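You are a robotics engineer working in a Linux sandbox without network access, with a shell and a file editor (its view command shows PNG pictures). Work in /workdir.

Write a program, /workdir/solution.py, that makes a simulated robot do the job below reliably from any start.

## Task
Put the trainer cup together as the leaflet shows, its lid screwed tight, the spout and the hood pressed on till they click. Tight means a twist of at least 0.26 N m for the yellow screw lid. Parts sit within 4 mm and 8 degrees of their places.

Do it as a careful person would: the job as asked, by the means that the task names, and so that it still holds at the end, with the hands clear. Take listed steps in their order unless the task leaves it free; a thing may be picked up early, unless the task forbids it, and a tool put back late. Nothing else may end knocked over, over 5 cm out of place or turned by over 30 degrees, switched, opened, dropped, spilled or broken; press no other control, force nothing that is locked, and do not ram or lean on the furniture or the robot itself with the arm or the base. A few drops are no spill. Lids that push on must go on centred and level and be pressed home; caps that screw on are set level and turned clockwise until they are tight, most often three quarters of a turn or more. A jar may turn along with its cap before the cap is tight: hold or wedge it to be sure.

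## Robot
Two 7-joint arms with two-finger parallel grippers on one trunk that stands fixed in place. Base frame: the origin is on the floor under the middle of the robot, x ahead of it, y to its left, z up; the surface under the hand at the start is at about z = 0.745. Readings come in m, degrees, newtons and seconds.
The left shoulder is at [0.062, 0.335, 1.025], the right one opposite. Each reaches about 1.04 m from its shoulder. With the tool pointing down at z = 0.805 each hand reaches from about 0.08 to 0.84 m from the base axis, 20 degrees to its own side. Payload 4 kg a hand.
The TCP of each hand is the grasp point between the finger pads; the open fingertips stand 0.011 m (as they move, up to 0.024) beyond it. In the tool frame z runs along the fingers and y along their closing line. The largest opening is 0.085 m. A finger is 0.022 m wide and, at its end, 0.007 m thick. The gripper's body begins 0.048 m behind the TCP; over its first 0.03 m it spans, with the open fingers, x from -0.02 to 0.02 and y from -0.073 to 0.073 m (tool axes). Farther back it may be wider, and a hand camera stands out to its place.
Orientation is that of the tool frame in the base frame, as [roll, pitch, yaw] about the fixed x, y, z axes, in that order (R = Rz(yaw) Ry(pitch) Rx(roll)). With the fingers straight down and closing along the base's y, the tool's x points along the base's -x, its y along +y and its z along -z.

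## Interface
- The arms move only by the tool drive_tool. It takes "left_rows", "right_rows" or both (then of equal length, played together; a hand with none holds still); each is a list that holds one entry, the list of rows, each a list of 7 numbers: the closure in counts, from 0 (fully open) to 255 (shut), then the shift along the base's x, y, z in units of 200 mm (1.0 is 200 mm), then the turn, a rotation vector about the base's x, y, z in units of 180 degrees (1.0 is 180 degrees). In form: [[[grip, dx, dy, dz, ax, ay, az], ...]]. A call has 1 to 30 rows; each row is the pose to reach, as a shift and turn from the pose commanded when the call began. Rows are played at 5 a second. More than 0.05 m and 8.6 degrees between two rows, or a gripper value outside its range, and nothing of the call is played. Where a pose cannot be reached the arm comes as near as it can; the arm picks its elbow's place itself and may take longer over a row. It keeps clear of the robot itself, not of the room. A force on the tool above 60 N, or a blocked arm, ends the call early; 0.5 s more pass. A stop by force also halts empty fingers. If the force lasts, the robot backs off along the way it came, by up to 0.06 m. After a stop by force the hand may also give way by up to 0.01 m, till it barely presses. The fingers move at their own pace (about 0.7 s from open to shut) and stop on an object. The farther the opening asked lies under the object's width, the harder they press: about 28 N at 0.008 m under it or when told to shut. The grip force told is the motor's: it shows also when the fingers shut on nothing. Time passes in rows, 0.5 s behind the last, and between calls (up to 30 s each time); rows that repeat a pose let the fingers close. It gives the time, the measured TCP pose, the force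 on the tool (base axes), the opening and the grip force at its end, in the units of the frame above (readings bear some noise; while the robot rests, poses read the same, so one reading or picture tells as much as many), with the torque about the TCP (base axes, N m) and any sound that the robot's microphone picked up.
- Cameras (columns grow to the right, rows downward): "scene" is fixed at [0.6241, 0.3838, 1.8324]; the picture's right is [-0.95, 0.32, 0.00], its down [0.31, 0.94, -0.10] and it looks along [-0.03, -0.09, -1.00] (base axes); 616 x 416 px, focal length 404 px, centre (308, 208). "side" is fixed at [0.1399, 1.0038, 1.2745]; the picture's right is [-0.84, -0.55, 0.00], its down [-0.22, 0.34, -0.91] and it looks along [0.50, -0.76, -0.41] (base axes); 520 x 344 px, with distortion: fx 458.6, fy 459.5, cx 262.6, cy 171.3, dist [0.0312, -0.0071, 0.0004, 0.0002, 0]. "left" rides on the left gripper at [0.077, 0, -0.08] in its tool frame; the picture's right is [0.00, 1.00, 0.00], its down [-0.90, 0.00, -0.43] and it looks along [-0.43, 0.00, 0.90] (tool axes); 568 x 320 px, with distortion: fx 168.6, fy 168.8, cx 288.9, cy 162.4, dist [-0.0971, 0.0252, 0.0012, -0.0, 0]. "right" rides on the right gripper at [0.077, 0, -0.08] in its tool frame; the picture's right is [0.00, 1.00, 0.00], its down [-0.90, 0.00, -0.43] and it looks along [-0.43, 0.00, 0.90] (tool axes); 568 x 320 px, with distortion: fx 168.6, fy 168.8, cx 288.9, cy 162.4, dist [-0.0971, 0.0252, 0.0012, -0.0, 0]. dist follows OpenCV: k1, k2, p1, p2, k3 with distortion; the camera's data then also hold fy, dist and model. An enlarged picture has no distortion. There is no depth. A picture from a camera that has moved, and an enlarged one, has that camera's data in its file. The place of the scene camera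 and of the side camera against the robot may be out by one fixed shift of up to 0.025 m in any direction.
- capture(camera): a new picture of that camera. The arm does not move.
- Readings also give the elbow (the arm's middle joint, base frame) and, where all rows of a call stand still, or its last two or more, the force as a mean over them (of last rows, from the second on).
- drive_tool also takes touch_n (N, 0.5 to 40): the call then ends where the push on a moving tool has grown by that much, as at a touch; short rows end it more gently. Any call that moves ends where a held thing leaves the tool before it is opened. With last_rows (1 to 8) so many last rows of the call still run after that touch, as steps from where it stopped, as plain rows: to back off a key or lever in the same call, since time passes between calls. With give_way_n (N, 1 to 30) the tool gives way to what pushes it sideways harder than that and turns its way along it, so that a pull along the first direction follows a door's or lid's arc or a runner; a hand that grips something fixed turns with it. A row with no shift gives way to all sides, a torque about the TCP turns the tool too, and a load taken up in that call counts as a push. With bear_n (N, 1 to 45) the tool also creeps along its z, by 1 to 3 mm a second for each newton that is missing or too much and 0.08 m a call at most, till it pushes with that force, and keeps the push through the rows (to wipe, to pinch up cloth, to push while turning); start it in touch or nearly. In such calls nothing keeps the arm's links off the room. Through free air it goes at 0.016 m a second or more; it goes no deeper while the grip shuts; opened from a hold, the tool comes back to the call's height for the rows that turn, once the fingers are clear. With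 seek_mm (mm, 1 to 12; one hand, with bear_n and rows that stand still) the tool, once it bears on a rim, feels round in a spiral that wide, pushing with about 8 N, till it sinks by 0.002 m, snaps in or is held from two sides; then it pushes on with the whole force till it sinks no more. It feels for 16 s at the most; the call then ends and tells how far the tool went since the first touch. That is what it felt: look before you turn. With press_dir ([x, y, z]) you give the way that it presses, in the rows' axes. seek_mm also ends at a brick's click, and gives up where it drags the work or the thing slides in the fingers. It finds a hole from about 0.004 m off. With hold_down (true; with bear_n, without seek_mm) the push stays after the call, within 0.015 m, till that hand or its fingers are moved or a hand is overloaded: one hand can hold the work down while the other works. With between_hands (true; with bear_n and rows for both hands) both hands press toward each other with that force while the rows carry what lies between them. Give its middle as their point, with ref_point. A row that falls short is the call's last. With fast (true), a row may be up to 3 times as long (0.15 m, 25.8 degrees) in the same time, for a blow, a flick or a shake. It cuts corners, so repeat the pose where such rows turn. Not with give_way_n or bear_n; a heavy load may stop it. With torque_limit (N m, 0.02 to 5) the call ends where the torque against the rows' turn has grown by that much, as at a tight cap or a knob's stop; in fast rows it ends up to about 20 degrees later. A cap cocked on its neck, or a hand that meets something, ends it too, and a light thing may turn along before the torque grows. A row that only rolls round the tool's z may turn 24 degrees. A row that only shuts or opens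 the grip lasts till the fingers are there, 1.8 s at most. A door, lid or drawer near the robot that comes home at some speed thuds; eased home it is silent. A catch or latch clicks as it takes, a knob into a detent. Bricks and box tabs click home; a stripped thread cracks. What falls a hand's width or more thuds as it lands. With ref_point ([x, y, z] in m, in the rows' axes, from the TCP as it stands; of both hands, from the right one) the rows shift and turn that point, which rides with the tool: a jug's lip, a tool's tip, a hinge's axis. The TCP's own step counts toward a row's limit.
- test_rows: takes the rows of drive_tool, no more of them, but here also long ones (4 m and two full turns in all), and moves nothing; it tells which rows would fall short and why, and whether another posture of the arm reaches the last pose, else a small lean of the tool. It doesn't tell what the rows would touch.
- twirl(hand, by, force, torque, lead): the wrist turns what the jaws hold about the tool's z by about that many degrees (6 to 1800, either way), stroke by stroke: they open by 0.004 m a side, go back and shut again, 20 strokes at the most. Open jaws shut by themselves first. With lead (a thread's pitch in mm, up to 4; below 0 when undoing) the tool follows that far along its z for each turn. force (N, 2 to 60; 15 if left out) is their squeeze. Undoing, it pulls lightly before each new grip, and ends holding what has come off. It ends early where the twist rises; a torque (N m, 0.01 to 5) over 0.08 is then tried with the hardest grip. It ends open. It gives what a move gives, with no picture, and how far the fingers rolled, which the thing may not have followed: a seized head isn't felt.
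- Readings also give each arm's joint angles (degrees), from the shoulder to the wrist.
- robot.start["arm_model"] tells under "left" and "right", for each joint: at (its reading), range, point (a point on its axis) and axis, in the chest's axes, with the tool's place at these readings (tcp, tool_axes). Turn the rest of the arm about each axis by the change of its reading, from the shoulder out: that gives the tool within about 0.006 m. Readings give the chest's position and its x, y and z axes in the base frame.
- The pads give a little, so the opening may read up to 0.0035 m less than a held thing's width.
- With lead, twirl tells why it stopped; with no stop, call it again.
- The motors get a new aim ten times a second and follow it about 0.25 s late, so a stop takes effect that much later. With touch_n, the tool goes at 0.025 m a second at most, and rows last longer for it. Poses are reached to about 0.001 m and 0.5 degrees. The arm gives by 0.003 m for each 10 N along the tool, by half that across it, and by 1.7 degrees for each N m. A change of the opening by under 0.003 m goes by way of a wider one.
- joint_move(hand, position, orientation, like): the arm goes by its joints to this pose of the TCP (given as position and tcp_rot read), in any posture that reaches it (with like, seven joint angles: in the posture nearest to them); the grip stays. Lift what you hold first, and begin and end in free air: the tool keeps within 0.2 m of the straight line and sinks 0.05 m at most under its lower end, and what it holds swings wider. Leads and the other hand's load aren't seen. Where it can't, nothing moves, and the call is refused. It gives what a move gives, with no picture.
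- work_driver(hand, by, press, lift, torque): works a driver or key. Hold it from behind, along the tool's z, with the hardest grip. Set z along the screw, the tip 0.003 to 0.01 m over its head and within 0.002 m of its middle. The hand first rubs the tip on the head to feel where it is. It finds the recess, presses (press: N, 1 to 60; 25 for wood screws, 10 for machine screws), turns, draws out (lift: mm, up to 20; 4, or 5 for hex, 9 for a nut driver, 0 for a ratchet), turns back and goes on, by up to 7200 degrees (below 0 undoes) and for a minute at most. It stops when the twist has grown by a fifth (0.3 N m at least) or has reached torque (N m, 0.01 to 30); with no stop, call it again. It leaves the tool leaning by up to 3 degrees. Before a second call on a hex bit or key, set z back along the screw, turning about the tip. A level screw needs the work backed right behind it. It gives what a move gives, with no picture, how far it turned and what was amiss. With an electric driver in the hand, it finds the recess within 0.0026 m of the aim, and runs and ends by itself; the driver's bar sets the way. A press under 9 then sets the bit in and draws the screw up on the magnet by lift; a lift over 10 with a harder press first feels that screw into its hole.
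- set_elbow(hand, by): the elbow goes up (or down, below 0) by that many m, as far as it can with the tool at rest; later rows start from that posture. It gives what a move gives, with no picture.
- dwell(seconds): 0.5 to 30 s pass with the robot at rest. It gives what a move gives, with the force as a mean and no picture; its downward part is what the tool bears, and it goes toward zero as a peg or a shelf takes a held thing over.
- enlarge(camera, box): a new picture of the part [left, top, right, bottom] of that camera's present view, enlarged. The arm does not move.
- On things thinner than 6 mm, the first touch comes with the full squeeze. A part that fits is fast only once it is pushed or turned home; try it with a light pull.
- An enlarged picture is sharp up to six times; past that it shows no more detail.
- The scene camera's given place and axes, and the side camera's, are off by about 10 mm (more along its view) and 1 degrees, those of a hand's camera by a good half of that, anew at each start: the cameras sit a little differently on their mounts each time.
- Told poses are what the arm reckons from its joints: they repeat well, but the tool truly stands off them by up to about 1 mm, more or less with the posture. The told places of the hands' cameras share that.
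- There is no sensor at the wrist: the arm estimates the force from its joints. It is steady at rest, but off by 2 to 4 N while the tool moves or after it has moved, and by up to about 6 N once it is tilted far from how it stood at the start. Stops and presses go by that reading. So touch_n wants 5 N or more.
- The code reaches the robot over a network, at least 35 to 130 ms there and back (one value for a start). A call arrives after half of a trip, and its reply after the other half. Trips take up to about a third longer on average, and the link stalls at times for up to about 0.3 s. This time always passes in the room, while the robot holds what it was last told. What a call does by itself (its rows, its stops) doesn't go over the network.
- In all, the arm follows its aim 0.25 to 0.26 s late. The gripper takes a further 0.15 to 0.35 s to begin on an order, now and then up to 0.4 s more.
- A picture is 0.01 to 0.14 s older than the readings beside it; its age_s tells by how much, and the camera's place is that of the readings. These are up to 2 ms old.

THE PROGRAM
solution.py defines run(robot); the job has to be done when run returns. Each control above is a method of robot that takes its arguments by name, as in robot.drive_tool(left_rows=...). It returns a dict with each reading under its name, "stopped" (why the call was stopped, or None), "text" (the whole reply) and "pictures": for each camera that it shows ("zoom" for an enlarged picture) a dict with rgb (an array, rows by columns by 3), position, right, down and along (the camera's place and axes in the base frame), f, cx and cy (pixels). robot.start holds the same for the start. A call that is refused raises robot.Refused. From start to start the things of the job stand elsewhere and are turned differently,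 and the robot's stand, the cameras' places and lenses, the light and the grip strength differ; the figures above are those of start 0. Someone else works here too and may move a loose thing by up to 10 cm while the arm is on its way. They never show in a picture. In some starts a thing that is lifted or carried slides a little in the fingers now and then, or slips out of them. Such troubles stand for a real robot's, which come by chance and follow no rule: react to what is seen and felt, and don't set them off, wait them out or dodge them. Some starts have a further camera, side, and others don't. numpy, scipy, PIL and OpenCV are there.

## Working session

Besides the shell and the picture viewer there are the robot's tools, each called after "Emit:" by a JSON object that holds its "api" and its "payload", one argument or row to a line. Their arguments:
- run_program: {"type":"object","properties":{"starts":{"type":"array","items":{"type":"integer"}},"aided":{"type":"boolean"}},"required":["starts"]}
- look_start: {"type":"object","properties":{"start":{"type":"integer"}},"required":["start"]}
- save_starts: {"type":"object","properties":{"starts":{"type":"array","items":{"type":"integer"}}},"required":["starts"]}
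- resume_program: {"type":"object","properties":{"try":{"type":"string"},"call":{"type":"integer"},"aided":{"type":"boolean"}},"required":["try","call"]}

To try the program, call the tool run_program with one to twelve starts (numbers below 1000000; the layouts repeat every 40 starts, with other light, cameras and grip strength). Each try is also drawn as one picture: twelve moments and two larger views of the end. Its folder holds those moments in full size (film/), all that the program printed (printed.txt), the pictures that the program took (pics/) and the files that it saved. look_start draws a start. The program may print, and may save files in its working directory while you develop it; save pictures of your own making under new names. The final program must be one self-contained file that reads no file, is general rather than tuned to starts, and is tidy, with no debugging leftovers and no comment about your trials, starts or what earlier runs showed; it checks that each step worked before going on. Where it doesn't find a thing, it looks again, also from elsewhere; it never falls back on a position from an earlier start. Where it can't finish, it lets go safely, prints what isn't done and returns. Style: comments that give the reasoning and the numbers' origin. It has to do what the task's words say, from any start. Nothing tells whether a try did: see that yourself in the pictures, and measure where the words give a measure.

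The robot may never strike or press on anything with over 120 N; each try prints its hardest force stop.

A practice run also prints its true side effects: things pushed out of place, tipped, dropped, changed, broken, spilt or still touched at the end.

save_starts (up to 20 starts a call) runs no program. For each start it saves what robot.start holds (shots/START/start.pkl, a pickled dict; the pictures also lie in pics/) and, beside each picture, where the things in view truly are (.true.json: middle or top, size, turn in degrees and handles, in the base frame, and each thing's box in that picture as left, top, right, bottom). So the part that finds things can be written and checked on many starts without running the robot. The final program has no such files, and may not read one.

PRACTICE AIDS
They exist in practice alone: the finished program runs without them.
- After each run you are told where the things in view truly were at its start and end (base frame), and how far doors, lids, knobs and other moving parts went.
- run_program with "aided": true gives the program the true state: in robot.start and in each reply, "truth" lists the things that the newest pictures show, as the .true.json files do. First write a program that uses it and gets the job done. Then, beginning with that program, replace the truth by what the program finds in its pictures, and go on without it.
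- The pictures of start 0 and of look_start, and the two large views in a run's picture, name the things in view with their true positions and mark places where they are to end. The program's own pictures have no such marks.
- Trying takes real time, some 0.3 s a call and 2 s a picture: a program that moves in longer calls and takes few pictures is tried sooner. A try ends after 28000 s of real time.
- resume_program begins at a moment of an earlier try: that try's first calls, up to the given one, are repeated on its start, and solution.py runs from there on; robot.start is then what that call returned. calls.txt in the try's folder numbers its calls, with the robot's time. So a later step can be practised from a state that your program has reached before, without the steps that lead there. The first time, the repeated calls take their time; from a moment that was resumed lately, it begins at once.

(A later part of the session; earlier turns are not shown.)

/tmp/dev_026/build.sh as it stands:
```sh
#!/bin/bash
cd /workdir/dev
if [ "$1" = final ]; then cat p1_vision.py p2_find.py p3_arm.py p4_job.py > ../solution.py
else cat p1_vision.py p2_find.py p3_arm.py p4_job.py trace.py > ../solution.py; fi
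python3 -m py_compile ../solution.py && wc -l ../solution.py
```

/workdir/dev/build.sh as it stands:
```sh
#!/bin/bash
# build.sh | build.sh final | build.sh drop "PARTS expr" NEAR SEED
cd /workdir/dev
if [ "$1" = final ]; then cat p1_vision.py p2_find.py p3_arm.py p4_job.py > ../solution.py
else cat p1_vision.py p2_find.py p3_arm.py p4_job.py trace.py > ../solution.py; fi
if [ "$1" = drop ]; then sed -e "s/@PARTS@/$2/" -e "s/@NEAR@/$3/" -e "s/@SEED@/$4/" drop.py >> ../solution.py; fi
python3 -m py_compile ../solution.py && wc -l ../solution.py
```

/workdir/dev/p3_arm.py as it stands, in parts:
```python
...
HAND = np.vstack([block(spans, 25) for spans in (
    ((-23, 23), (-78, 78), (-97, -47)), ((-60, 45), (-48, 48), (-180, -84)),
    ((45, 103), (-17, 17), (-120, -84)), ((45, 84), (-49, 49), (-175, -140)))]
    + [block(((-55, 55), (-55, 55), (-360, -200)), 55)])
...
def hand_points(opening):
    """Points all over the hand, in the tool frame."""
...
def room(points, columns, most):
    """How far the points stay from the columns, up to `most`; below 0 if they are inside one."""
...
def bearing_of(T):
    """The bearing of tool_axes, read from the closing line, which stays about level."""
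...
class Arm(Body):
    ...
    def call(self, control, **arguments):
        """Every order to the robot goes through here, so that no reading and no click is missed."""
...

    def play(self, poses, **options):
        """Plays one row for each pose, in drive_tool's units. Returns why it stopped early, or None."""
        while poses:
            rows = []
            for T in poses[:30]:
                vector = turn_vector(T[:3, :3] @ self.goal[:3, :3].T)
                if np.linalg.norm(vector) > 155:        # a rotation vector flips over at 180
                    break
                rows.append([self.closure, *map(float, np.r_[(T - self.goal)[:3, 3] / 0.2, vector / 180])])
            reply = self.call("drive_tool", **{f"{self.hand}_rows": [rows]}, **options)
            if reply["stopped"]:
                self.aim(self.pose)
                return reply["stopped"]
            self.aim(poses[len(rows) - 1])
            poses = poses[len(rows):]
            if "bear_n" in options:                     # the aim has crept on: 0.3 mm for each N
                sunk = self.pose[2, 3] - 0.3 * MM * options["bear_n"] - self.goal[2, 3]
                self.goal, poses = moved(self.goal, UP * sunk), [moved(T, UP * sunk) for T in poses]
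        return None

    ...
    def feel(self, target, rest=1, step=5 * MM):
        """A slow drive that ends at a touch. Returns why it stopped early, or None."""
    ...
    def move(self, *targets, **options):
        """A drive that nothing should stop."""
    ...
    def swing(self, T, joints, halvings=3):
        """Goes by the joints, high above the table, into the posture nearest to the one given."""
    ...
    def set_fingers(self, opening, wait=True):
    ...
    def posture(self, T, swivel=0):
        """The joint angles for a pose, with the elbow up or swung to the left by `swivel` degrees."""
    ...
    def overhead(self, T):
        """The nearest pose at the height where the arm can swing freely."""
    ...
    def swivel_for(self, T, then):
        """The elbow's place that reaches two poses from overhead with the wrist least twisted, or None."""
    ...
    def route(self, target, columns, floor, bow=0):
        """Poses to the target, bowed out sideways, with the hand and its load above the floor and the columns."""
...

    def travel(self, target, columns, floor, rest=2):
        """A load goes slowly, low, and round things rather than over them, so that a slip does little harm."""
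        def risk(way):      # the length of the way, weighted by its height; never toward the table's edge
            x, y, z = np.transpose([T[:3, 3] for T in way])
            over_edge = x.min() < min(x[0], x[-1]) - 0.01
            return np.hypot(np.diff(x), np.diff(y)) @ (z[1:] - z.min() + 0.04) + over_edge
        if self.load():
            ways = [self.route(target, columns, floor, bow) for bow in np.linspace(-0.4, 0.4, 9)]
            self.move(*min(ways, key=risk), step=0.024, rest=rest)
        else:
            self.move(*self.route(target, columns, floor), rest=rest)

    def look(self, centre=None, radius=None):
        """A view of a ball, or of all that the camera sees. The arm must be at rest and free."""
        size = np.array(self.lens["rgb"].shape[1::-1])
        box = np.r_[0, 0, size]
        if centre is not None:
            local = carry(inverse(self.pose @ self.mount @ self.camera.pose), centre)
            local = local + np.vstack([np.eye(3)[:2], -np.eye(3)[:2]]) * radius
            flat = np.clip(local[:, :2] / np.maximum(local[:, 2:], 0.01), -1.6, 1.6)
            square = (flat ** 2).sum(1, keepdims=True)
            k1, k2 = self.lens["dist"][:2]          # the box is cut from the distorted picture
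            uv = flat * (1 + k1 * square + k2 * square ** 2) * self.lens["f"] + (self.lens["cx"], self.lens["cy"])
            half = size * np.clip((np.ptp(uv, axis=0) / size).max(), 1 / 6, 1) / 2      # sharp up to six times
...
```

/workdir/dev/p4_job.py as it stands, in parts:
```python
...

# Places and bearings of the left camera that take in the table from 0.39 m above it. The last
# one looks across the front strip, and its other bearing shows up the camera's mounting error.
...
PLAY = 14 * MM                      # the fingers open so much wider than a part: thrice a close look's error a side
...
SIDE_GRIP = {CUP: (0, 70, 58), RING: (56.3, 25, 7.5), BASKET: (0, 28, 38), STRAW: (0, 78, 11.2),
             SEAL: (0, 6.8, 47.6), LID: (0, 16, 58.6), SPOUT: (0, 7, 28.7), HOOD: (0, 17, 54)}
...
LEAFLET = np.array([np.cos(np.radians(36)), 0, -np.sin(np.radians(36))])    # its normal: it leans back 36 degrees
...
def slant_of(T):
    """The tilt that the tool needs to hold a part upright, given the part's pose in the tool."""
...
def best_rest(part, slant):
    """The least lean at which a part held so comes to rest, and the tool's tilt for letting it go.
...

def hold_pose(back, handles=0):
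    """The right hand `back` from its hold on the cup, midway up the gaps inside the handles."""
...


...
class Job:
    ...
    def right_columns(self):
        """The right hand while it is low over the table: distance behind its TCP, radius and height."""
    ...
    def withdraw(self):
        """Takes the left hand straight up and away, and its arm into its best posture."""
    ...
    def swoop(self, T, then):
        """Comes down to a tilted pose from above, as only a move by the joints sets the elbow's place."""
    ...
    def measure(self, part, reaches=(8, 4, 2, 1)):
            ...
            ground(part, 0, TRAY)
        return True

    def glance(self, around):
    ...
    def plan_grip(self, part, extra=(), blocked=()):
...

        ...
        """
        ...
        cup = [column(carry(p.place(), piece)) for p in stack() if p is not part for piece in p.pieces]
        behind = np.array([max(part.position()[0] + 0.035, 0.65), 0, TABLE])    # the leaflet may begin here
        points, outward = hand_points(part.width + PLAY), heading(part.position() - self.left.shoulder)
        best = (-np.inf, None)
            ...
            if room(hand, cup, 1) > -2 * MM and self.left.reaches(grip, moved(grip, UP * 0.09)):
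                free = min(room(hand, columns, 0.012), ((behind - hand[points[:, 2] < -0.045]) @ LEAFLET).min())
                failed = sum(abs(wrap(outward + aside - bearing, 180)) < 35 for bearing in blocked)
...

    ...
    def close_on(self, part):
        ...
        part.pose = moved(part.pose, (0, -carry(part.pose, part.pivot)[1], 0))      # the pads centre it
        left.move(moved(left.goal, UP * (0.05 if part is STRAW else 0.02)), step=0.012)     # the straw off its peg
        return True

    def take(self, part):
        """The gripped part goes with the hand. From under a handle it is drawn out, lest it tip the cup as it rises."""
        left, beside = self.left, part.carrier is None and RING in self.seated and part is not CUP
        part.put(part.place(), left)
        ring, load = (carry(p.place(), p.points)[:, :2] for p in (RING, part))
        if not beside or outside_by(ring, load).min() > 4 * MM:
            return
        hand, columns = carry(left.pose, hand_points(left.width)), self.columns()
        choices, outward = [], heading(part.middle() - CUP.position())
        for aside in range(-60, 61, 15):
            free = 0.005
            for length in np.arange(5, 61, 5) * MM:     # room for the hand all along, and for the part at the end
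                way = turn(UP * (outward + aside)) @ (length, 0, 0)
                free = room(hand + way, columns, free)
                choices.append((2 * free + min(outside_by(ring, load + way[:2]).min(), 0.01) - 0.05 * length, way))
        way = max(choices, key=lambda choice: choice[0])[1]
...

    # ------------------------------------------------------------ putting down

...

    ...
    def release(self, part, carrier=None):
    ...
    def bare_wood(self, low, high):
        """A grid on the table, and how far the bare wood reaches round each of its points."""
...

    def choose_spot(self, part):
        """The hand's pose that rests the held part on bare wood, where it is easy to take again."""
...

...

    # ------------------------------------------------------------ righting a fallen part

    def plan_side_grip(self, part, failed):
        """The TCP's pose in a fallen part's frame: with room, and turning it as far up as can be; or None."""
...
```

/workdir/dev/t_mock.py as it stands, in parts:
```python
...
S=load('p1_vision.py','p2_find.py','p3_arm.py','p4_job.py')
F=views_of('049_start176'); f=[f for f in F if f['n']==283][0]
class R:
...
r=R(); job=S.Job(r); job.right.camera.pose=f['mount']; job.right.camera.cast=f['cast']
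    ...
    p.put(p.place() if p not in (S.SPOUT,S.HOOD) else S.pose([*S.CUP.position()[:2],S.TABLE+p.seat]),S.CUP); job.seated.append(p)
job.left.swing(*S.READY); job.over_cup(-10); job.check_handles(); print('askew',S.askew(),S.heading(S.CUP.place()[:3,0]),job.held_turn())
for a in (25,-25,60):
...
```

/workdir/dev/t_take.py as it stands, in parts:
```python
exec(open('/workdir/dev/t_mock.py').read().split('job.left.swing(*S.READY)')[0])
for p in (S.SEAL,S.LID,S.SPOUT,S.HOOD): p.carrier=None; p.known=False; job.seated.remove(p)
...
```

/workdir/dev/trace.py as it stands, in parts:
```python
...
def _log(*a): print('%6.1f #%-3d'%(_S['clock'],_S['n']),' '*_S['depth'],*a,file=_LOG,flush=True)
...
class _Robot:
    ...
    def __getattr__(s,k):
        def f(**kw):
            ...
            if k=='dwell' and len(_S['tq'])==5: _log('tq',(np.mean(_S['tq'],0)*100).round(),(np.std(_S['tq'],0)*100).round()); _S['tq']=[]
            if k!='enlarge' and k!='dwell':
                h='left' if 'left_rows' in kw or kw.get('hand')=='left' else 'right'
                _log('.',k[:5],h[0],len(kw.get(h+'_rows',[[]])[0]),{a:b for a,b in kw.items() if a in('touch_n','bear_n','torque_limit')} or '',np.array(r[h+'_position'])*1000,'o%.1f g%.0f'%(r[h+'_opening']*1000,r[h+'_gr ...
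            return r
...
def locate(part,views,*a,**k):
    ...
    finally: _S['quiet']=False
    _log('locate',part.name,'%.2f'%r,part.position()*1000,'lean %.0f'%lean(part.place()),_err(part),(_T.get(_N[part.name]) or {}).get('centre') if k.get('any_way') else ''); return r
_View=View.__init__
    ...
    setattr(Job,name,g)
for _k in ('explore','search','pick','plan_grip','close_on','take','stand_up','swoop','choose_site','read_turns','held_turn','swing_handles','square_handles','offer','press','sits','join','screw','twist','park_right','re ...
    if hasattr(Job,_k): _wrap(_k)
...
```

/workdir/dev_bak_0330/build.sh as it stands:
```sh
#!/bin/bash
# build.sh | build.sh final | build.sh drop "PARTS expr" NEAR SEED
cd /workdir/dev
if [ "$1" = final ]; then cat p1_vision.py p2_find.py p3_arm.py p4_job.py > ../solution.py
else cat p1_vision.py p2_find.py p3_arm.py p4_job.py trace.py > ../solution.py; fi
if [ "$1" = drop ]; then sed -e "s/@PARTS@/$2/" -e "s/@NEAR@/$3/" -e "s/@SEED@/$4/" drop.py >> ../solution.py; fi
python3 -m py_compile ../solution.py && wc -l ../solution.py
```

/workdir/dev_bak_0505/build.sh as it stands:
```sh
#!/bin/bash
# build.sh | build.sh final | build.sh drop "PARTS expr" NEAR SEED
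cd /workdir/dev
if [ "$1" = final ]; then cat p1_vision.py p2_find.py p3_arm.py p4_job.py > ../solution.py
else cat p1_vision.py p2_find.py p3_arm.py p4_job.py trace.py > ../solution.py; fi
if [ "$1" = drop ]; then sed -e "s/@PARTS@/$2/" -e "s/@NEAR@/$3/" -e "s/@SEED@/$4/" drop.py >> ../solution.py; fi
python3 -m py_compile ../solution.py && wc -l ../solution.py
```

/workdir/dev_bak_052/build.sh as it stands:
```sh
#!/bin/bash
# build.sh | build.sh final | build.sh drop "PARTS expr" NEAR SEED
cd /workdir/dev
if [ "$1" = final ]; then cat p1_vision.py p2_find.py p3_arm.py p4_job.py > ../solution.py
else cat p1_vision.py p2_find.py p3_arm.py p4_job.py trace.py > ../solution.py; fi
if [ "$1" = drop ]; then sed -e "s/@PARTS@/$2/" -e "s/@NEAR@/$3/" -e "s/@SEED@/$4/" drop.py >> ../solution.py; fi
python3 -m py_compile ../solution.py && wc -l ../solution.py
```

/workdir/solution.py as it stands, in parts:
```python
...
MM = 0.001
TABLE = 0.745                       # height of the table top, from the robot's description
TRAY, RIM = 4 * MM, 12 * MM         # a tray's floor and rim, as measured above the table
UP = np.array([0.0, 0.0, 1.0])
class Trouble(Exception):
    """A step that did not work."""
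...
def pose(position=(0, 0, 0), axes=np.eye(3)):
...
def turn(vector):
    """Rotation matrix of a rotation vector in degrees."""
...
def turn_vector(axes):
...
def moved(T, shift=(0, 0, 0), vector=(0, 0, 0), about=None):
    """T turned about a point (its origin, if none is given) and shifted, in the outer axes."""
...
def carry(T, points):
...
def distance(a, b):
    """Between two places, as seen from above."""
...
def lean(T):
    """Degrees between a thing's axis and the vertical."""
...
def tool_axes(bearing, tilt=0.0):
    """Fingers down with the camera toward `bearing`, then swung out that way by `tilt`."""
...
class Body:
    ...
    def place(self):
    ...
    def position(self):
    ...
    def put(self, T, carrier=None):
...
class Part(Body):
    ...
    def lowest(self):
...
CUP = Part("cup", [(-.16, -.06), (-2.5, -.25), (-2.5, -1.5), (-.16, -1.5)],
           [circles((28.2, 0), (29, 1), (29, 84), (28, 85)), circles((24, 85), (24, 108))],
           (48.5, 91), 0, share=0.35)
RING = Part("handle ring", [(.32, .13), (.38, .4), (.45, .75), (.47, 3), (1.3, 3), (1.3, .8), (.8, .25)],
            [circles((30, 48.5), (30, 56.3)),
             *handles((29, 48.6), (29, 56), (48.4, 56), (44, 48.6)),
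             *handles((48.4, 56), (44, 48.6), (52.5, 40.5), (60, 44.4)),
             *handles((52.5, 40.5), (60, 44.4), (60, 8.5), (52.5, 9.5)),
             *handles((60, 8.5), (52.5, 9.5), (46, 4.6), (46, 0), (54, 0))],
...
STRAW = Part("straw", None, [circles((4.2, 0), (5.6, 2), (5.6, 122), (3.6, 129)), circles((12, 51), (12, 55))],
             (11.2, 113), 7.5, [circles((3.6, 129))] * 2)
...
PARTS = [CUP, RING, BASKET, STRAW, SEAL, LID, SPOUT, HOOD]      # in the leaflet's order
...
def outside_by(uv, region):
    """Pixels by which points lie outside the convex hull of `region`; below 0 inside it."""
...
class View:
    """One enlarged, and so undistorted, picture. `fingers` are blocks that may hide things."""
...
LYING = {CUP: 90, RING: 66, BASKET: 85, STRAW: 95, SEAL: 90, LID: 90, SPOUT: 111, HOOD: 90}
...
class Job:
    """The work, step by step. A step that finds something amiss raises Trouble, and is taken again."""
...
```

```bash
cd /workdir && python3 - <<'E'
import re
p='dev/p3_arm.py'; s=open(p).read()
old=s[s.index("    def play(self, poses, **options):"):s.index("            reply = self.call(\"drive_tool\"")]
new='''    def row(self, T, vector):
        """A pose, and its turn from the goal, in drive_tool's units."""
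        return [self.closure, *map(float, np.r_[(T - self.goal)[:3, 3] / 0.2, vector / 180])]

    def follows(self, poses):
        """Whether the arm gets through these poses from its present posture. The test takes 30 of them."""
        rows, last = [], np.zeros(3)
        for T in poses[::-int(np.ceil(len(poses) / 30))][::-1]:
            vector = turn_vector(T[:3, :3] @ self.goal[:3, :3].T)
            beyond = vector * (1 - 360 / max(np.linalg.norm(vector), 1e-6))     # the same turn, the long way round
            last = min(vector, beyond, key=lambda choice: np.linalg.norm(choice - last))
            rows.append(self.row(T, last))
        try:
            return "every row is in reach" in self.call("test_rows", **{f"{self.hand}_rows": [rows]})["text"]
        except self.robot.Refused:
            return False

    def play(self, poses, **options):
        """Plays one row for each pose. Returns why it stopped early, or None."""
        while poses:
            rows = []
            for T in poses[:30]:
                vector = turn_vector(T[:3, :3] @ self.goal[:3, :3].T)
                if np.linalg.norm(vector) > 155:        # a rotation vector flips over at 180
                    break
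                rows.append(self.row(T, vector))
'''
s=s.replace(old,new)
old=s[s.index("    def travel(self, target, columns, floor, rest=2):"):s.index("    def look(self, centre=None")]
new='''    def low_route(self, target, columns, floor):
        """A load goes low, and round things rather than over them, so that a slip does little harm."""
        def risk(way):      # the length of the way, weighted by its height; never toward the table's edge
            x, y, z = np.transpose([T[:3, 3] for T in way])
            over_edge = x.min() < min(x[0], x[-1]) - 0.01
            return np.hypot(np.diff(x), np.diff(y)) @ (z[1:] - z.min() + 0.04) + over_edge
        return min((self.route(target, columns, floor, bow) for bow in np.linspace(-0.4, 0.4, 9)), key=risk)

    def travel(self, target, columns, floor, rest=2):
        """Goes to the target clear of all things; with a load, at half the pace."""
        if self.load():
            self.move(*self.low_route(target, columns, floor), step=0.024, rest=rest)
        else:
            self.move(*self.route(target, columns, floor), rest=rest)

'''
s=s.replace(old,new); open(p,'w').write(s)

p='dev/p4_job.py'; s=open(p).read()
def sub(a,b):
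    global s
    assert s.count(a)==1,a
    s=s.replace(a,b)
sub('''def hold_pose(back, handles=0):''','''def leaflet_room(part, points):
    """How far the points stay in front of the leaflet, which may begin just behind a part, or at x = 0.65."""
    return ((np.array([max(part.position()[0] + 0.035, 0.65), 0, TABLE]) - points) @ LEAFLET).min()


def hold_pose(back, handles=0):''')
sub('''        behind = np.array([max(part.position()[0] + 0.035, 0.65), 0, TABLE])    # the leaflet may begin here
''','')
sub('''((behind - hand[points[:, 2] < -0.045]) @ LEAFLET).min())''','''leaflet_room(part, hand[points[:, 2] < -0.045]))''')
sub('''        left.move(moved(left.goal, UP * (0.05 if part is STRAW else 0.02)), step=0.012)     # the straw off its peg
        return True
''','''        return True
''')
old=s[s.index("    def take(self, part):"):s.index("    # ------------------------------------------------------------ putting down")]
sub(old,'''    def take(self, part):
        """Lifts the gripped part a little, slowly."""
        left, beside = self.left, part.carrier is None and RING in self.seated and part is not CUP
        part.put(part.place(), left)
        if beside:
            self.draw_out(part)
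        left.move(moved(left.goal, UP * (0.05 if part is STRAW else 0.02)), step=0.012)     # the straw off its peg

    def draw_out(self, part):
        """Draws the gripped part sideways if it lies under a handle, lest it tip the cup as it rises."""
        left = self.left
        ring, load = (carry(p.place(), p.points)[:, :2] for p in (RING, part))
        if outside_by(ring, load).min() > 4 * MM:
            return
'''+old[old.index("        hand, columns = carry(left.pose"):])
old=s[s.index("    def choose_spot(self, part):"):s.index("    # ------------------------------------------------------------ righting a fallen part")]
sub(old,'''    def spots(self, part):
        """The hand's poses that rest the held part on bare wood: one for each bearing, the best first."""
        left, columns = self.left, self.columns()
        if self.site is not None:       # the cup's site and the right hand's way to it stay free
            columns += [[self.site[0], self.site[1] - back, 0.06, TABLE + 0.01] for back in np.arange(0, 0.5, 0.05)]
        tilt = best_rest(part, slant_of(part.pose))[1]
        points = np.vstack([hand_points(left.width + PLAY), carry(part.pose, part.points[::3])])
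        grid, bare = (values[::7, ::7] for values in self.bare_wood((0.1, -0.25), (0.7, 0.9)))
        choices, best = [], {}
        for (spot, wood), bearing in product(zip(grid[bare > 0.03], bare[bare > 0.03]), range(-120, 121, 20)):
            if 0.3 < distance(spot, left.shoulder) < 0.56:      # the middle of the arm's reach
                T = pose(axes=tool_axes(bearing, tilt))
                T = moved(T, spot - carry(T @ part.pose, UP * part.height / 2))
                T = moved(T, UP * (TABLE - carry(T, points)[:, 2].min()))
                free = room(np.vstack([carry(T, points), carry(T @ pose(-0.05 * UP), points)]), columns, 0.03)
                way = distance(spot, part.position()) + 2 * MM * abs(bearing - left.bearing)    # a degree takes as long
                if free > 0.005 and carry(T, points)[:, 0].max() < 0.68:    # short of the leaflet
                    choices.append((3 * free + room(spot[None], columns, 0.1) + min(wood, 0.08) - way / 10, bearing, T))
        for _, bearing, T in sorted(choices, key=lambda choice: -choice[0]):
            if bearing not in best and left.swivel_for(moved(T, UP * 0.024), T) is not None:
                best[bearing] = T
        if not best:
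            raise Trouble(f"there is no free place for the {part.name}")
        return list(best.values())

    def glide(self, part, T):
        """Carries the held part low to just above a pose, if the arm can do so and get away again."""
        left, above = self.left, moved(T, UP * 0.024)
        way = left.low_route(above, self.columns() + self.right_columns(), TABLE + RIM)
        possible = (min(leaflet_room(part, carry(P, HAND)) for P in way) > 0
                    and left.follows(way + [T, left.overhead(T @ pose(-0.05 * UP))]))
        if possible:
            self.travel(above, rest=3)
        return possible

    def set_down(self, part):
        """Puts the held part down on a free spot, as nearly upright as its hold allows."""
        left, spots = self.left, self.spots(part)
        T = next((T for T in spots if self.glide(part, T)), None)
        if T is None:       # the high way comes last, as a part that slips up there may roll off the table
            T = spots[0]
            self.swoop(moved(T, UP * 0.024), T)
        left.feel(moved(T, -UP * MM), step=4 * MM)
        self.release(part)
        left.move(left.goal @ pose(-0.05 * UP), step=0.015)
        self.withdraw()

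''')
open(p,'w').write(s)

p='dev/trace.py'; s=open(p).read()
sub("            if k!='enlarge' and k!='dwell':","            if k=='test_rows': _log('TEST',len(kw['left_rows'][0]),'turn %.0f'%(180*np.linalg.norm(kw['left_rows'][0][-1][4:])),r['text'][:200])\n            elif k!='enlarge' and k!='dwell':")
sub("'choose_spot',","'spots','glide','draw_out',")
sub("('el %s'%(np.array(r['right_elbow'])*100).round() if h=='right' else '')","'el %s'%(np.array(r[h+'_elbow'])*100).round()")
open(p,'w').write(s)
E
cat > dev/t_glide.py <<'E'
exec(open('/workdir/dev/t_mock.py').read().split('job.left.swing(*S.READY)')[0])
import time
R.test_rows=lambda s,**k: (s.__dict__.setdefault('tests',[]).append(k['left_rows'][0]),dict(text='every row is in reach',stopped=None))[1]
job.views=[S.View(g['zoom'],job.left.camera,g['fingers']) for g in F[:8]]; job.left.camera.pose=F[12]['mount']; job.left.camera.cast=F[12]['cast']
first=F[9]['parts']; site=S.CUP.position(); job.site=site
rng=np.random.default_rng(0)
for p in (S.CUP,S.RING,S.BASKET,S.STRAW,S.HOOD,S.SEAL):
  for k in range(3):
    for q in S.PARTS: q.put(first[q.name]); q.known=True
    S.CUP.put(S.pose(site)); job.seated=[S.CUP]; job.left.swing(*S.READY)
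    p.put(S.pose((.36+.1*rng.random(),.36+.12*rng.random(),.8),S.turn(S.UP*rng.uniform(0,360))@S.turn([S.LYING[p] if p is not S.SEAL else 180,0,0])))
    p.put(S.moved(p.place(),S.UP*(S.TABLE-p.lowest())))
    g=job.plan_side_grip(p,[])
    if g is None: print(p.name,'no grip'); continue
    T=p.place()@g; job.left.swing(T,[0]*7); job.left.width=S.SIDE_GRIP[p][2]*S.MM; job.left.set_fingers(job.left.width)
    job.take(p); t0=time.time(); sp=job.spots(p); t1=time.time(); r.path=[]; r.tests=[]
    ok=job.glide(p,sp[0]); t2=time.time()
    cols=job.columns()
    pts=lambda T,o: np.vstack([S.carry(T,S.hand_points(o)),S.carry(T@p.pose,p.points)])
    print(p.name,'from b%.0f t%.0f'%(S.bearing_of(T),180-S.lean(T)),'bearings',[round(S.bearing_of(x)) for x in sp],'tilt %.0f'%(180-S.lean(sp[0])),sp[0][:3,3].round(2),ok,'%.1f %.1fs'%(t1-t0,t2-t1))
    if ok: print('    rows',len(r.path),'tested',len(r.tests[0]),'last turn %.0f'%(180*np.linalg.norm(r.tests[0][-1][4:])),'part low max %.0f'%(1000*max(S.carry(T@p.pose,p.points)[:,2].min()-S.TABLE for T,o in r.path)),'min z %.0f'%(1000*min(pts(T,o)[:,2].min()-S.TABLE for T,o in r.path)),'room %.0f'%(1000*min(S.room(pts(T,o),cols,1) for T,o in r.path)),'lean %.0f'%S.lean(p.place()))
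    p.put(p.place())
E
dev/build.sh final; awk 'length>120 {print FILENAME": "FNR}' solution.py; grep -n "^RIM\|RIM =" solution.py; cd dev && timeout 400 python3 t_glide.py
```

```text
1908 ../solution.py
20:TRAY, RIM = 4 * MM, 12 * MM         # a tray's floor and rim, as measured above the table
cup from b105 t45 bearings [100, 120, 80, -100, -20, -40, 0, -60, -80, -120, 40, 60] tilt 45 [0.35 0.49 0.82] True 2.2 0.1s
    rows 20 tested 16 last turn 90 part low max 74 min z 24 room -5 lean 0
cup from b-121 t48 bearings [-100, -80, -60, -40, -20, 0, 100, 20, 120, 40, 60, 80, -120] tilt 45 [0.35 0.49 0.82] True 2.0 0.1s
    rows 17 tested 16 last turn 97 part low max 29 min z 24 room 16 lean 0
cup from b-74 t45 bearings [-100, -80, -60, -120, -40, -20, 80, 100, 120, 0, 40, 60] tilt 45 [0.35 0.47 0.82] True 2.1 0.1s
    rows 17 tested 16 last turn 93 part low max 24 min z 24 room 42 lean 0
handle ring from b-89 t6 bearings [-80, -100, -60, -40, -20, 0, 20, 40, 60, 80, 100, 120] tilt 60 [0.4  0.5  0.78] True 1.6 0.1s
    rows 16 tested 13 last turn 67 part low max 66 min z 24 room 13 lean 0
handle ring from b173 t6 bearings [120, 100, 80, 60, 40, -40, 20, -60, 0, -80, -20, -100, -120] tilt 60 [0.41 0.52 0.78] True 1.6 0.1s
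    rows 17 tested 15 last turn 83 part low max 55 min z 24 room 17 lean 0
handle ring from b105 t6 bearings [120, 100, 80, -20, 60, -40, -60, 40, 20, -80, 0, -100] tilt 60 [0.31 0.44 0.78] True 1.5 0.1s
    rows 14 tested 13 last turn 68 part low max 24 min z 24 room 37 lean 0
fruit basket no grip
fruit basket from b-37 t40 bearings [-40, -60, 80, -80, 100, -20, -100, 120, -120, 0, 60, 40] tilt 45 [0.42 0.67 0.78] True 1.9 0.1s
    rows 18 tested 17 last turn 85 part low max 24 min z 24 room 51 lean 0
fruit basket no grip
straw from b144 t20 bearings [120, 100, 80, 60, -20, 20, -40, 0, -60, -80, 40, -100, -120] tilt 75 [0.45 0.66 0.83] True 1.8 0.1s
    rows 19 tested 17 last turn 97 part low max 50 min z 24 room 37 lean 0
straw no grip
straw from b-158 t5 bearings [-120, -100, -80, -60, -40, -20, 0, 20, 40, 60, 100, 80, 120] tilt 5 [0.36 0.49 0.77] True 1.5 0.1s
    rows 15 tested 13 last turn 38 part low max 62 min z 24 room 19 lean 95
hood from b-114 t0 bearings [-100, -80, -60, -40, -20, 0, 20, 40, 60, 80, 100, 120, -120] tilt 60 [0.35 0.49 0.78] True 1.7 0.1s
    rows 13 tested 12 last turn 61 part low max 24 min z 24 room 21 lean 30
hood from b26 t20 bearings [-40, -60, 20, -20, 0, -80, 40, 60, -100, 80, 100, 120, -120] tilt 60 [0.34 0.49 0.78] True 1.7 0.1s
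    rows 18 tested 16 last turn 81 part low max 55 min z 24 room 10 lean 30
hood no grip
seal ring no grip
seal ring from b143 t45 bearings [120, 100, 80, 60, -40, -60, 40, -20, 20, -80, 0, -100] tilt 60 [0.39 0.71 0.77] True 1.7 0.1s
    rows 19 tested 18 last turn 107 part low max 24 min z 24 room 49 lean 75
seal ring from b121 t45 bearings [120, 100, 80, 60, -40, 40, -20, -60, 20, 0, -80, -100] tilt 60 [0.39 0.71 0.77] True 1.7 0.1s
    rows 19 tested 18 last turn 105 part low max 24 min z 24 room 49 lean 75
```

```bash
cd /workdir && dev/build.sh drop "[['cup','handle ring'],['handle ring','fruit basket'],['fruit basket','straw'],['cup','straw']][_START%4]" 0.2 7 && cat >> solution.py <<'E'
_LAST=[p.name for p in PARTS if p.name in _PENDING][-1]
_steps0=Job.steps
def _steps1(s):
    for name,step in _steps0(s):
        yield name,step
        if name.endswith(_LAST): return
Job.steps=_steps1
E
python3 -m py_compile solution.py
```

```text
2033 ../solution.py
```

Emit:
{"api": "run_program", "payload": {
  "starts": [199,200,201,202,203,204,205,206,207,208,209,210],
  "aided": true
}}

```text
start 199: the program ran to its end; ended at 606 s after 310 calls; force stops 0; side effects: none; picture: runs/053_start199/film.png
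truly, at the start (base frame, m): blue trainer cup middle [0.555, 0.339, 0.799], turned 149.0 degrees; orange handle ring middle [0.437, 0.309, 0.773], turned -89.0 degrees; green fruit basket middle [0.465, 0.584, 0.78], turned 85.0 degrees; white inner straw middle [0.584, 0.543, 0.813], turned 118.0 degrees; pink seal ring middle [0.642, 0.318, 0.751], turned 8.0 degrees; yellow screw lid middle [0.559, 0.067, 0.771], turned 3.0 degrees; teal spout middle [0.636, 0.389, 0.763], turned -1.0 degrees; purple hood middle [0.645, 0.057, 0.772], turned -26.0 degrees; white tray middle [0.562, 0.113, 0.751], turned -84.0 degrees; cream tray middle [0.523, 0.562, 0.764], turned -62.0 degrees
truly, at the end (base frame, m): blue trainer cup middle [0.286, 0.211, 0.799], turned -1.0 degrees; orange handle ring middle [0.286, 0.21, 0.809], turned -1.0 degrees; green fruit basket middle [0.287, 0.21, 0.83], turned 54.0 degrees; white inner straw middle [0.287, 0.21, 0.817], turned -28.0 degrees; pink seal ring middle [0.642, 0.318, 0.751], turned 8.0 degrees; yellow screw lid middle [0.559, 0.067, 0.771], turned 3.0 degrees; teal spout middle [0.636, 0.389, 0.763], turned -1.0 degrees; purple hood middle [0.645, 0.057, 0.772], turned -26.0 degrees; cream tray middle [0.523, 0.562, 0.764], turned -62.0 degrees; trainer cup leaflet middle [0.794, 0.33, 0.878], turned -90.0 degrees; white tray middle [0.562, 0.113, 0.751], turned -84.0 degrees
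While standing the cup: the left hand was stopped (forced drop of cup).
While putting on the straw: the left hand was stopped (forced drop of straw).
While putting on the straw: the left hand was stopped in row 1 (left hand): the held thing left the tool; the commanded pose is now the measured one.
The trainer cup is together.
real 868 cpu 115

start 200: the program ran to its end; ended at 252 s after 136 calls; force stops 0; side effects: none; picture: runs/053_start200/film.png
truly, at the start (base frame, m): blue trainer cup middle [0.581, 0.261, 0.799], turned -79.0 degrees; orange handle ring middle [0.518, 0.459, 0.775], turned -159.0 degrees; green fruit basket middle [0.691, 0.628, 0.777], turned 35.0 degrees; white inner straw middle [0.701, 0.46, 0.813], turned 96.0 degrees; pink seal ring middle [0.739, 0.308, 0.751], turned -123.0 degrees; yellow screw lid middle [0.568, -0.068, 0.767], turned -116.0 degrees; teal spout middle [0.545, 0.191, 0.763], turned -129.0 degrees; purple hood middle [0.76, -0.07, 0.768], turned -130.0 degrees; white tray middle [0.661, 0.065, 0.751], turned -90.0 degrees
truly, at the end (base frame, m): blue trainer cup middle [0.389, 0.21, 0.799], turned 1.0 degrees; orange handle ring middle [0.389, 0.21, 0.809], turned -179.0 degrees; green fruit basket middle [0.691, 0.628, 0.777], turned 35.0 degrees; white inner straw middle [0.701, 0.46, 0.813], turned 96.0 degrees; pink seal ring middle [0.739, 0.308, 0.751], turned -123.0 degrees; yellow screw lid middle [0.568, -0.068, 0.767], turned -116.0 degrees; teal spout middle [0.545, 0.191, 0.763], turned -129.0 degrees; purple hood middle [0.76, -0.07, 0.768], turned -130.0 degrees; cream tray middle [0.651, 0.5, 0.764], turned -84.0 degrees
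While standing the cup: the left hand was stopped (forced drop of cup).
While putting on the handle ring: the left hand was stopped (forced drop of handle ring).
The trainer cup is together.
real 354 cpu 27

start 201: the program ran to its end; ended at 1623 s after 876 calls; force stops 0; side effects: none; picture: runs/053_start201/film.png
truly, at the start (base frame, m): blue trainer cup middle [0.5, 0.177, 0.799], turned 129.0 degrees; orange handle ring middle [0.449, 0.526, 0.775], turned 132.0 degrees; green fruit basket middle [0.431, 0.314, 0.777], turned -128.0 degrees; white inner straw middle [0.579, 0.424, 0.813], turned 77.0 degrees; pink seal ring middle [0.43, 0.0, 0.753], turned 15.0 degrees; yellow screw lid middle [0.553, -0.116, 0.767], turned 50.0 degrees; teal spout middle [0.417, 0.15, 0.763], turned 75.0 degrees; purple hood middle [0.606, -0.03, 0.772], turned 90.0 degrees; cream tray middle [0.545, 0.478, 0.764], turned -103.0 degrees; trainer cup leaflet middle [0.794, 0.23, 0.878], turned -90.0 degrees; white tray middle [0.561, 0.015, 0.751], turned -90.0 degrees
truly, at the end (base frame, m): blue trainer cup middle [0.284, 0.208, 0.799], turned -1.0 degrees; orange handle ring middle [0.284, 0.207, 0.809], turned 180.0 degrees; green fruit basket middle [0.285, 0.207, 0.83], turned -126.0 degrees; white inner straw middle [0.579, 0.424, 0.813], turned 77.0 degrees; pink seal ring middle [0.43, 0.0, 0.753], turned 15.0 degrees; yellow screw lid middle [0.553, -0.116, 0.767], turned 50.0 degrees; teal spout middle [0.417, 0.15, 0.763], turned 75.0 degrees; purple hood middle [0.606, -0.03, 0.772], turned 90.0 degrees; cream tray middle [0.545, 0.478, 0.764], turned -103.0 degrees; trainer cup leaflet middle [0.794, 0.23, 0.878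], turned -90.0 degrees
While putting on the handle ring: the left hand was stopped (forced drop of handle ring).
While putting on the handle ring: the handle ring could not be stood up.
While putting on the handle ring: the handle ring could not be stood up.
While putting on the handle ring: the handle ring could not be stood up.
While putting on the fruit basket: the left hand was stopped (forced drop of fruit basket).
The trainer cup is together.
real 1917 cpu 170

start 202: the program ran to its end; ended at 513 s after 260 calls; force stops 0; side effects: none; picture: runs/053_start202/film.png
truly, at the start (base frame, m): blue trainer cup middle [0.562, 0.276, 0.799], turned -11.0 degrees; orange handle ring middle [0.504, 0.573, 0.775], turned 115.0 degrees; green fruit basket middle [0.714, 0.681, 0.777], turned 154.0 degrees; white inner straw middle [0.656, 0.5, 0.813], turned 90.0 degrees; pink seal ring middle [0.67, 0.331, 0.751], turned -55.0 degrees; yellow screw lid middle [0.519, 0.375, 0.767], turned -75.0 degrees; teal spout middle [0.606, -0.02, 0.763], turned -133.0 degrees; purple hood middle [0.552, 0.054, 0.772], turned 65.0 degrees; white tray middle [0.611, 0.115, 0.751], turned -90.0 degrees; cream tray middle [0.611, 0.545, 0.764], turned -90.0 degrees
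truly, at the end (base frame, m): blue trainer cup middle [0.341, 0.21, 0.799], turned 0.0 degrees; orange handle ring middle [0.341, 0.21, 0.809], turned 180.0 degrees; green fruit basket middle [0.343, 0.21, 0.83], turned 125.0 degrees; white inner straw middle [0.342, 0.21, 0.817], turned 47.0 degrees; pink seal ring middle [0.67, 0.331, 0.751], turned -55.0 degrees; yellow screw lid middle [0.519, 0.375, 0.767], turned -75.0 degrees; teal spout middle [0.606, -0.02, 0.763], turned -133.0 degrees; purple hood middle [0.552, 0.054, 0.772], turned 65.0 degrees; cream tray middle [0.611, 0.545, 0.764], turned -90.0 degrees; trainer cup leaflet middle [0.836, 0.315, 0.878], turned -90.0 degrees; white tray middle [0.611, 0.115, 0.751], turned -90.0 degrees
While putting on the fruit basket: the left hand was stopped (forced drop of fruit basket).
While putting on the straw: the left hand was stopped (forced drop of straw).
The trainer cup is together.
real 729 cpu 82

start 203: the program ran to its end; ended at 390 s after 210 calls; force stops 0; side effects: none; picture: runs/053_start203/film.png
truly, at the start (base frame, m): blue trainer cup middle [0.512, 0.221, 0.799], turned -103.0 degrees; orange handle ring middle [0.463, 0.344, 0.773], turned 134.0 degrees; green fruit basket middle [0.554, 0.499, 0.78], turned 91.0 degrees; white inner straw middle [0.603, 0.401, 0.813], turned 102.0 degrees; pink seal ring middle [0.649, -0.113, 0.751], turned -162.0 degrees; yellow screw lid middle [0.546, -0.126, 0.767], turned 97.0 degrees; teal spout middle [0.415, 0.088, 0.763], turned 142.0 degrees; purple hood middle [0.626, 0.078, 0.772], turned -122.0 degrees; cream tray middle [0.55, 0.436, 0.764], turned -78.0 degrees; white tray middle [0.561, 0.015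, 0.751], turned -78.0 degrees; trainer cup leaflet middle [0.794, 0.23, 0.878], turned -90.0 degrees
truly, at the end (base frame, m): blue trainer cup middle [0.282, 0.211, 0.799], turned 0.0 degrees; orange handle ring middle [0.282, 0.211, 0.809], turned 180.0 degrees; green fruit basket middle [0.282, 0.211, 0.83], turned 73.0 degrees; white inner straw middle [0.281, 0.21, 0.817], turned 111.0 degrees; pink seal ring middle [0.649, -0.113, 0.751], turned -162.0 degrees; yellow screw lid middle [0.546, -0.126, 0.767], turned 97.0 degrees; teal spout middle [0.415, 0.088, 0.763], turned 142.0 degrees; purple hood middle [0.626, 0.078, 0.772], turned -122.0 degrees; cream tray middle [0.55, 0.436, 0.764], turned -78.0 degrees; trainer cup leaflet middle [0.794, 0.23, 0.878], turned -90.0 degrees
While standing the cup: the left hand was stopped (forced drop of cup).
While putting on the straw: the left hand was stopped (forced drop of straw).
The trainer cup is together.
real 539 cpu 57

start 204: the program ran to its end; ended at 255 s after 136 calls; force stops 0; side effects: none; picture: runs/053_start204/film.png
truly, at the start (base frame, m): blue trainer cup middle [0.653, 0.221, 0.799], turned -85.0 degrees; orange handle ring middle [0.59, 0.349, 0.773], turned 115.0 degrees; green fruit basket middle [0.596, 0.545, 0.78], turned -116.0 degrees; white inner straw middle [0.741, 0.446, 0.813], turned 100.0 degrees; pink seal ring middle [0.694, 0.301, 0.751], turned -46.0 degrees; yellow screw lid middle [0.686, -0.078, 0.767], turned -28.0 degrees; teal spout middle [0.783, 0.146, 0.767], turned 171.0 degrees; purple hood middle [0.567, 0.169, 0.768], turned 141.0 degrees; cream tray middle [0.69, 0.483, 0.764], turned -80.0 degrees
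truly, at the end (base frame, m): blue trainer cup middle [0.43, 0.212, 0.799], turned 2.0 degrees; orange handle ring middle [0.43, 0.211, 0.809], turned -177.0 degrees; green fruit basket middle [0.596, 0.545, 0.78], turned -116.0 degrees; white inner straw middle [0.741, 0.446, 0.813], turned 100.0 degrees; pink seal ring middle [0.694, 0.301, 0.751], turned -46.0 degrees; yellow screw lid middle [0.686, -0.078, 0.767], turned -28.0 degrees; teal spout middle [0.783, 0.146, 0.767], turned 171.0 degrees; purple hood middle [0.567, 0.169, 0.768], turned 141.0 degrees; cream tray middle [0.69, 0.483, 0.764], turned -80.0 degrees
While standing the cup: the left hand was stopped (forced drop of cup).
While putting on the handle ring: the left hand was stopped (forced drop of handle ring).
The trainer cup is together.
real 327 cpu 27

start 205: the program ran to its end; ended at 396 s after 206 calls; force stops 0; side effects: none; picture: runs/053_start205/film.png
truly, at the start (base frame, m): blue trainer cup middle [0.563, 0.352, 0.799], turned -139.0 degrees; orange handle ring middle [0.438, 0.329, 0.773], turned -23.0 degrees; green fruit basket middle [0.597, 0.698, 0.78], turned 118.0 degrees; white inner straw middle [0.563, 0.584, 0.813], turned 84.0 degrees; pink seal ring middle [0.415, 0.215, 0.751], turned 131.0 degrees; yellow screw lid middle [0.591, 0.024, 0.767], turned 56.0 degrees; teal spout middle [0.552, 0.224, 0.767], turned 71.0 degrees; purple hood middle [0.705, 0.107, 0.768], turned 69.0 degrees; cream tray middle [0.523, 0.633, 0.764], turned -96.0 degrees; white tray middle [0.561, 0.165, 0.751], turned -90.0 degrees
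truly, at the end (base frame, m): blue trainer cup middle [0.277, 0.181, 0.799], turned 1.0 degrees; orange handle ring middle [0.277, 0.18, 0.809], turned 2.0 degrees; green fruit basket middle [0.277, 0.18, 0.83], turned 77.0 degrees; white inner straw middle [0.563, 0.584, 0.813], turned 84.0 degrees; pink seal ring middle [0.415, 0.215, 0.751], turned 131.0 degrees; yellow screw lid middle [0.591, 0.024, 0.767], turned 56.0 degrees; teal spout middle [0.552, 0.224, 0.767], turned 71.0 degrees; purple hood middle [0.705, 0.107, 0.768], turned 69.0 degrees; trainer cup leaflet middle [0.796, 0.373, 0.878], turned -91.0 degrees; cream tray middle [0.523, 0.633, 0.764], turned -96.0 degrees; white tray middle [0.561, 0.165, 0.751], turned -90.0 degrees
While putting on the handle ring: the left hand was stopped (forced drop of handle ring).
While putting on the fruit basket: the left hand was stopped (forced drop of fruit basket).
The trainer cup is together.
real 527 cpu 34

start 206: the program ran to its end; ended at 488 s after 253 calls; force stops 0; side effects: none; picture: runs/053_start206/film.png
truly, at the start (base frame, m): blue trainer cup middle [0.667, 0.35, 0.799], turned 70.0 degrees; orange handle ring middle [0.566, 0.545, 0.777], turned 107.0 degrees; green fruit basket middle [0.749, 0.682, 0.777], turned 72.0 degrees; white inner straw middle [0.685, 0.493, 0.813], turned 90.0 degrees; pink seal ring middle [0.747, 0.301, 0.751], turned 90.0 degrees; yellow screw lid middle [0.55, 0.359, 0.767], turned -6.0 degrees; teal spout middle [0.636, -0.024, 0.763], turned -104.0 degrees; purple hood middle [0.513, 0.157, 0.768], turned -104.0 degrees; cream tray middle [0.64, 0.538, 0.764], turned -90.0 degrees
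truly, at the end (base frame, m): blue trainer cup middle [0.377, 0.214, 0.799], turned 2.0 degrees; orange handle ring middle [0.377, 0.214, 0.809], turned 3.0 degrees; green fruit basket middle [0.377, 0.214, 0.83], turned 11.0 degrees; white inner straw middle [0.376, 0.213, 0.817], turned 57.0 degrees; pink seal ring middle [0.747, 0.301, 0.751], turned 90.0 degrees; yellow screw lid middle [0.55, 0.359, 0.767], turned -6.0 degrees; teal spout middle [0.636, -0.024, 0.763], turned -104.0 degrees; purple hood middle [0.513, 0.157, 0.768], turned -104.0 degrees; cream tray middle [0.64, 0.538, 0.764], turned -90.0 degrees; white tray middle [0.661, 0.115, 0.751], turned -90.0 degrees
While putting on the fruit basket: the left hand was stopped (forced drop of fruit basket).
While putting on the fruit basket: the left hand was stopped in row 19 (left hand): the held thing left the tool; the commanded pose is now the measured one.
While putting on the straw: the left hand was stopped (forced drop of straw).
The trainer cup is together.
real 696 cpu 52

start 207: the program ran to its end; ended at 324 s after 182 calls; force stops 0; side effects: none; picture: runs/053_start207/film.png
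truly, at the start (base frame, m): blue trainer cup middle [0.708, 0.278, 0.799], turned 135.0 degrees; orange handle ring middle [0.509, 0.48, 0.773], turned 74.0 degrees; green fruit basket middle [0.613, 0.44, 0.78], turned 145.0 degrees; white inner straw middle [0.686, 0.396, 0.813], turned 85.0 degrees; pink seal ring middle [0.604, -0.102, 0.754], turned 66.0 degrees; yellow screw lid middle [0.609, 0.162, 0.767], turned 177.0 degrees; teal spout middle [0.605, 0.064, 0.767], turned -107.0 degrees; purple hood middle [0.71, 0.165, 0.768], turned 82.0 degrees; cream tray middle [0.646, 0.445, 0.764], turned -95.0 degrees
truly, at the end (base frame, m): blue trainer cup middle [0.389, 0.21, 0.799], turned 0.0 degrees; orange handle ring middle [0.389, 0.209, 0.809], turned 0.0 degrees; green fruit basket middle [0.389, 0.209, 0.83], turned 134.0 degrees; white inner straw middle [0.389, 0.21, 0.817], turned 77.0 degrees; pink seal ring middle [0.604, -0.102, 0.754], turned 66.0 degrees; yellow screw lid middle [0.609, 0.162, 0.767], turned 177.0 degrees; teal spout middle [0.605, 0.064, 0.767], turned -107.0 degrees; purple hood middle [0.71, 0.165, 0.768], turned 82.0 degrees; cream tray middle [0.646, 0.445, 0.764], turned -95.0 degrees
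While standing the cup: the left hand was stopped (forced drop of cup).
While putting on the straw: the left hand was stopped (forced drop of straw).
The trainer cup is together.
real 443 cpu 40

start 208: the program ran to its end; ended at 405 s after 211 calls; force stops 0; side effects: none; picture: runs/053_start208/film.png
truly, at the start (base frame, m): blue trainer cup middle [0.716, 0.364, 0.799], turned -122.0 degrees; orange handle ring middle [0.507, 0.442, 0.775], turned -158.0 degrees; green fruit basket middle [0.645, 0.664, 0.777], turned -91.0 degrees; white inner straw middle [0.69, 0.488, 0.813], turned 84.0 degrees; pink seal ring middle [0.712, 0.151, 0.755], turned 163.0 degrees; yellow screw lid middle [0.497, 0.291, 0.767], turned 6.0 degrees; teal spout middle [0.691, 0.273, 0.763], turned 133.0 degrees; purple hood middle [0.759, -0.029, 0.768], turned 55.0 degrees; white tray middle [0.657, 0.126, 0.751], turned -93.0 degrees; cream tray middle [0.649, 0.538, 0.764], turned -96.0 degrees
truly, at the end (base frame, m): blue trainer cup middle [0.391, 0.173, 0.799], turned 4.0 degrees; orange handle ring middle [0.392, 0.173, 0.809], turned -175.0 degrees; green fruit basket middle [0.645, 0.664, 0.777], turned -91.0 degrees; white inner straw middle [0.69, 0.488, 0.813], turned 84.0 degrees; pink seal ring middle [0.712, 0.151, 0.755], turned 163.0 degrees; yellow screw lid middle [0.497, 0.291, 0.767], turned 6.0 degrees; teal spout middle [0.691, 0.273, 0.763], turned 133.0 degrees; purple hood middle [0.759, -0.029, 0.768], turned 55.0 degrees; cream tray middle [0.649, 0.538, 0.764], turned -96.0 degrees; white tray middle [0.657, 0.126, 0.751], turned -93.0 degrees
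While standing the cup: the left hand was stopped (forced drop of cup).
While putting on the handle ring: the left hand was stopped (forced drop of handle ring).
The trainer cup is together.
real 506 cpu 40

start 209: the program ran to its end; ended at 404 s after 226 calls; force stops 0; side effects: none; picture: runs/053_start209/film.png
truly, at the start (base frame, m): blue trainer cup middle [0.708, 0.204, 0.799], turned -70.0 degrees; orange handle ring middle [0.635, 0.315, 0.773], turned -167.0 degrees; green fruit basket middle [0.603, 0.41, 0.78], turned -92.0 degrees; white inner straw middle [0.706, 0.4, 0.813], turned 90.0 degrees; pink seal ring middle [0.596, 0.178, 0.751], turned 77.0 degrees; yellow screw lid middle [0.631, -0.005, 0.771], turned -129.0 degrees; teal spout middle [0.518, 0.045, 0.763], turned -159.0 degrees; purple hood middle [0.651, -0.113, 0.768], turned -122.0 degrees; white tray middle [0.661, 0.015, 0.751], turned -90.0 degrees; cream tray middle [0.661, 0.445, 0.764], turned -90.0 degrees
truly, at the end (base frame, m): blue trainer cup middle [0.389, 0.209, 0.799], turned -2.0 degrees; orange handle ring middle [0.388, 0.208, 0.809], turned 179.0 degrees; green fruit basket middle [0.389, 0.208, 0.83], turned -121.0 degrees; white inner straw middle [0.706, 0.4, 0.813], turned 90.0 degrees; pink seal ring middle [0.596, 0.178, 0.751], turned 77.0 degrees; yellow screw lid middle [0.631, -0.005, 0.771], turned -129.0 degrees; teal spout middle [0.518, 0.045, 0.763], turned -159.0 degrees; purple hood middle [0.651, -0.113, 0.768], turned -122.0 degrees; cream tray middle [0.661, 0.445, 0.764], turned -90.0 degrees
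While putting on the handle ring: the left hand was stopped (forced drop of handle ring).
While putting on the fruit basket: the left hand was stopped (forced drop of fruit basket).
The trainer cup is together.
real 544 cpu 43

start 210: the program ran to its end; ended at 527 s after 281 calls; force stops 0; side effects: none; picture: runs/053_start210/film.png
truly, at the start (base frame, m): blue trainer cup middle [0.5, 0.293, 0.799], turned 86.0 degrees; orange handle ring middle [0.615, 0.632, 0.775], turned 87.0 degrees; green fruit basket middle [0.531, 0.417, 0.777], turned -65.0 degrees; white inner straw middle [0.645, 0.53, 0.813], turned 100.0 degrees; pink seal ring middle [0.482, 0.156, 0.754], turned -101.0 degrees; yellow screw lid middle [0.685, -0.025, 0.767], turned -67.0 degrees; teal spout middle [0.587, 0.283, 0.763], turned -103.0 degrees; purple hood middle [0.685, 0.305, 0.768], turned -110.0 degrees; cream tray middle [0.592, 0.566, 0.764], turned -80.0 degrees; white tray middle [0.611, 0.115, 0.751], turned -90.0 degrees
truly, at the end (base frame, m): blue trainer cup middle [0.335, 0.209, 0.799], turned -1.0 degrees; orange handle ring middle [0.335, 0.209, 0.809], turned -1.0 degrees; green fruit basket middle [0.334, 0.208, 0.83], turned -78.0 degrees; white inner straw middle [0.334, 0.208, 0.817], turned 170.0 degrees; pink seal ring middle [0.482, 0.156, 0.754], turned -101.0 degrees; yellow screw lid middle [0.685, -0.025, 0.767], turned -67.0 degrees; teal spout middle [0.587, 0.283, 0.763], turned -103.0 degrees; purple hood middle [0.685, 0.305, 0.768], turned -110.0 degrees; cream tray middle [0.592, 0.566, 0.764], turned -80.0 degrees; trainer cup leaflet middle [0.842, 0.307, 0.878], turned -89.0 degrees; white tray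 middle [0.611, 0.115, 0.751], turned -90.0 degrees
While standing the cup: the left hand was stopped in row 10 (left hand): the held thing left the tool; the commanded pose is now the measured one.
While putting on the fruit basket: the left hand was stopped (forced drop of fruit basket).
While putting on the straw: the left hand was stopped (forced drop of straw).
The trainer cup is together.
real 733 cpu 77
```

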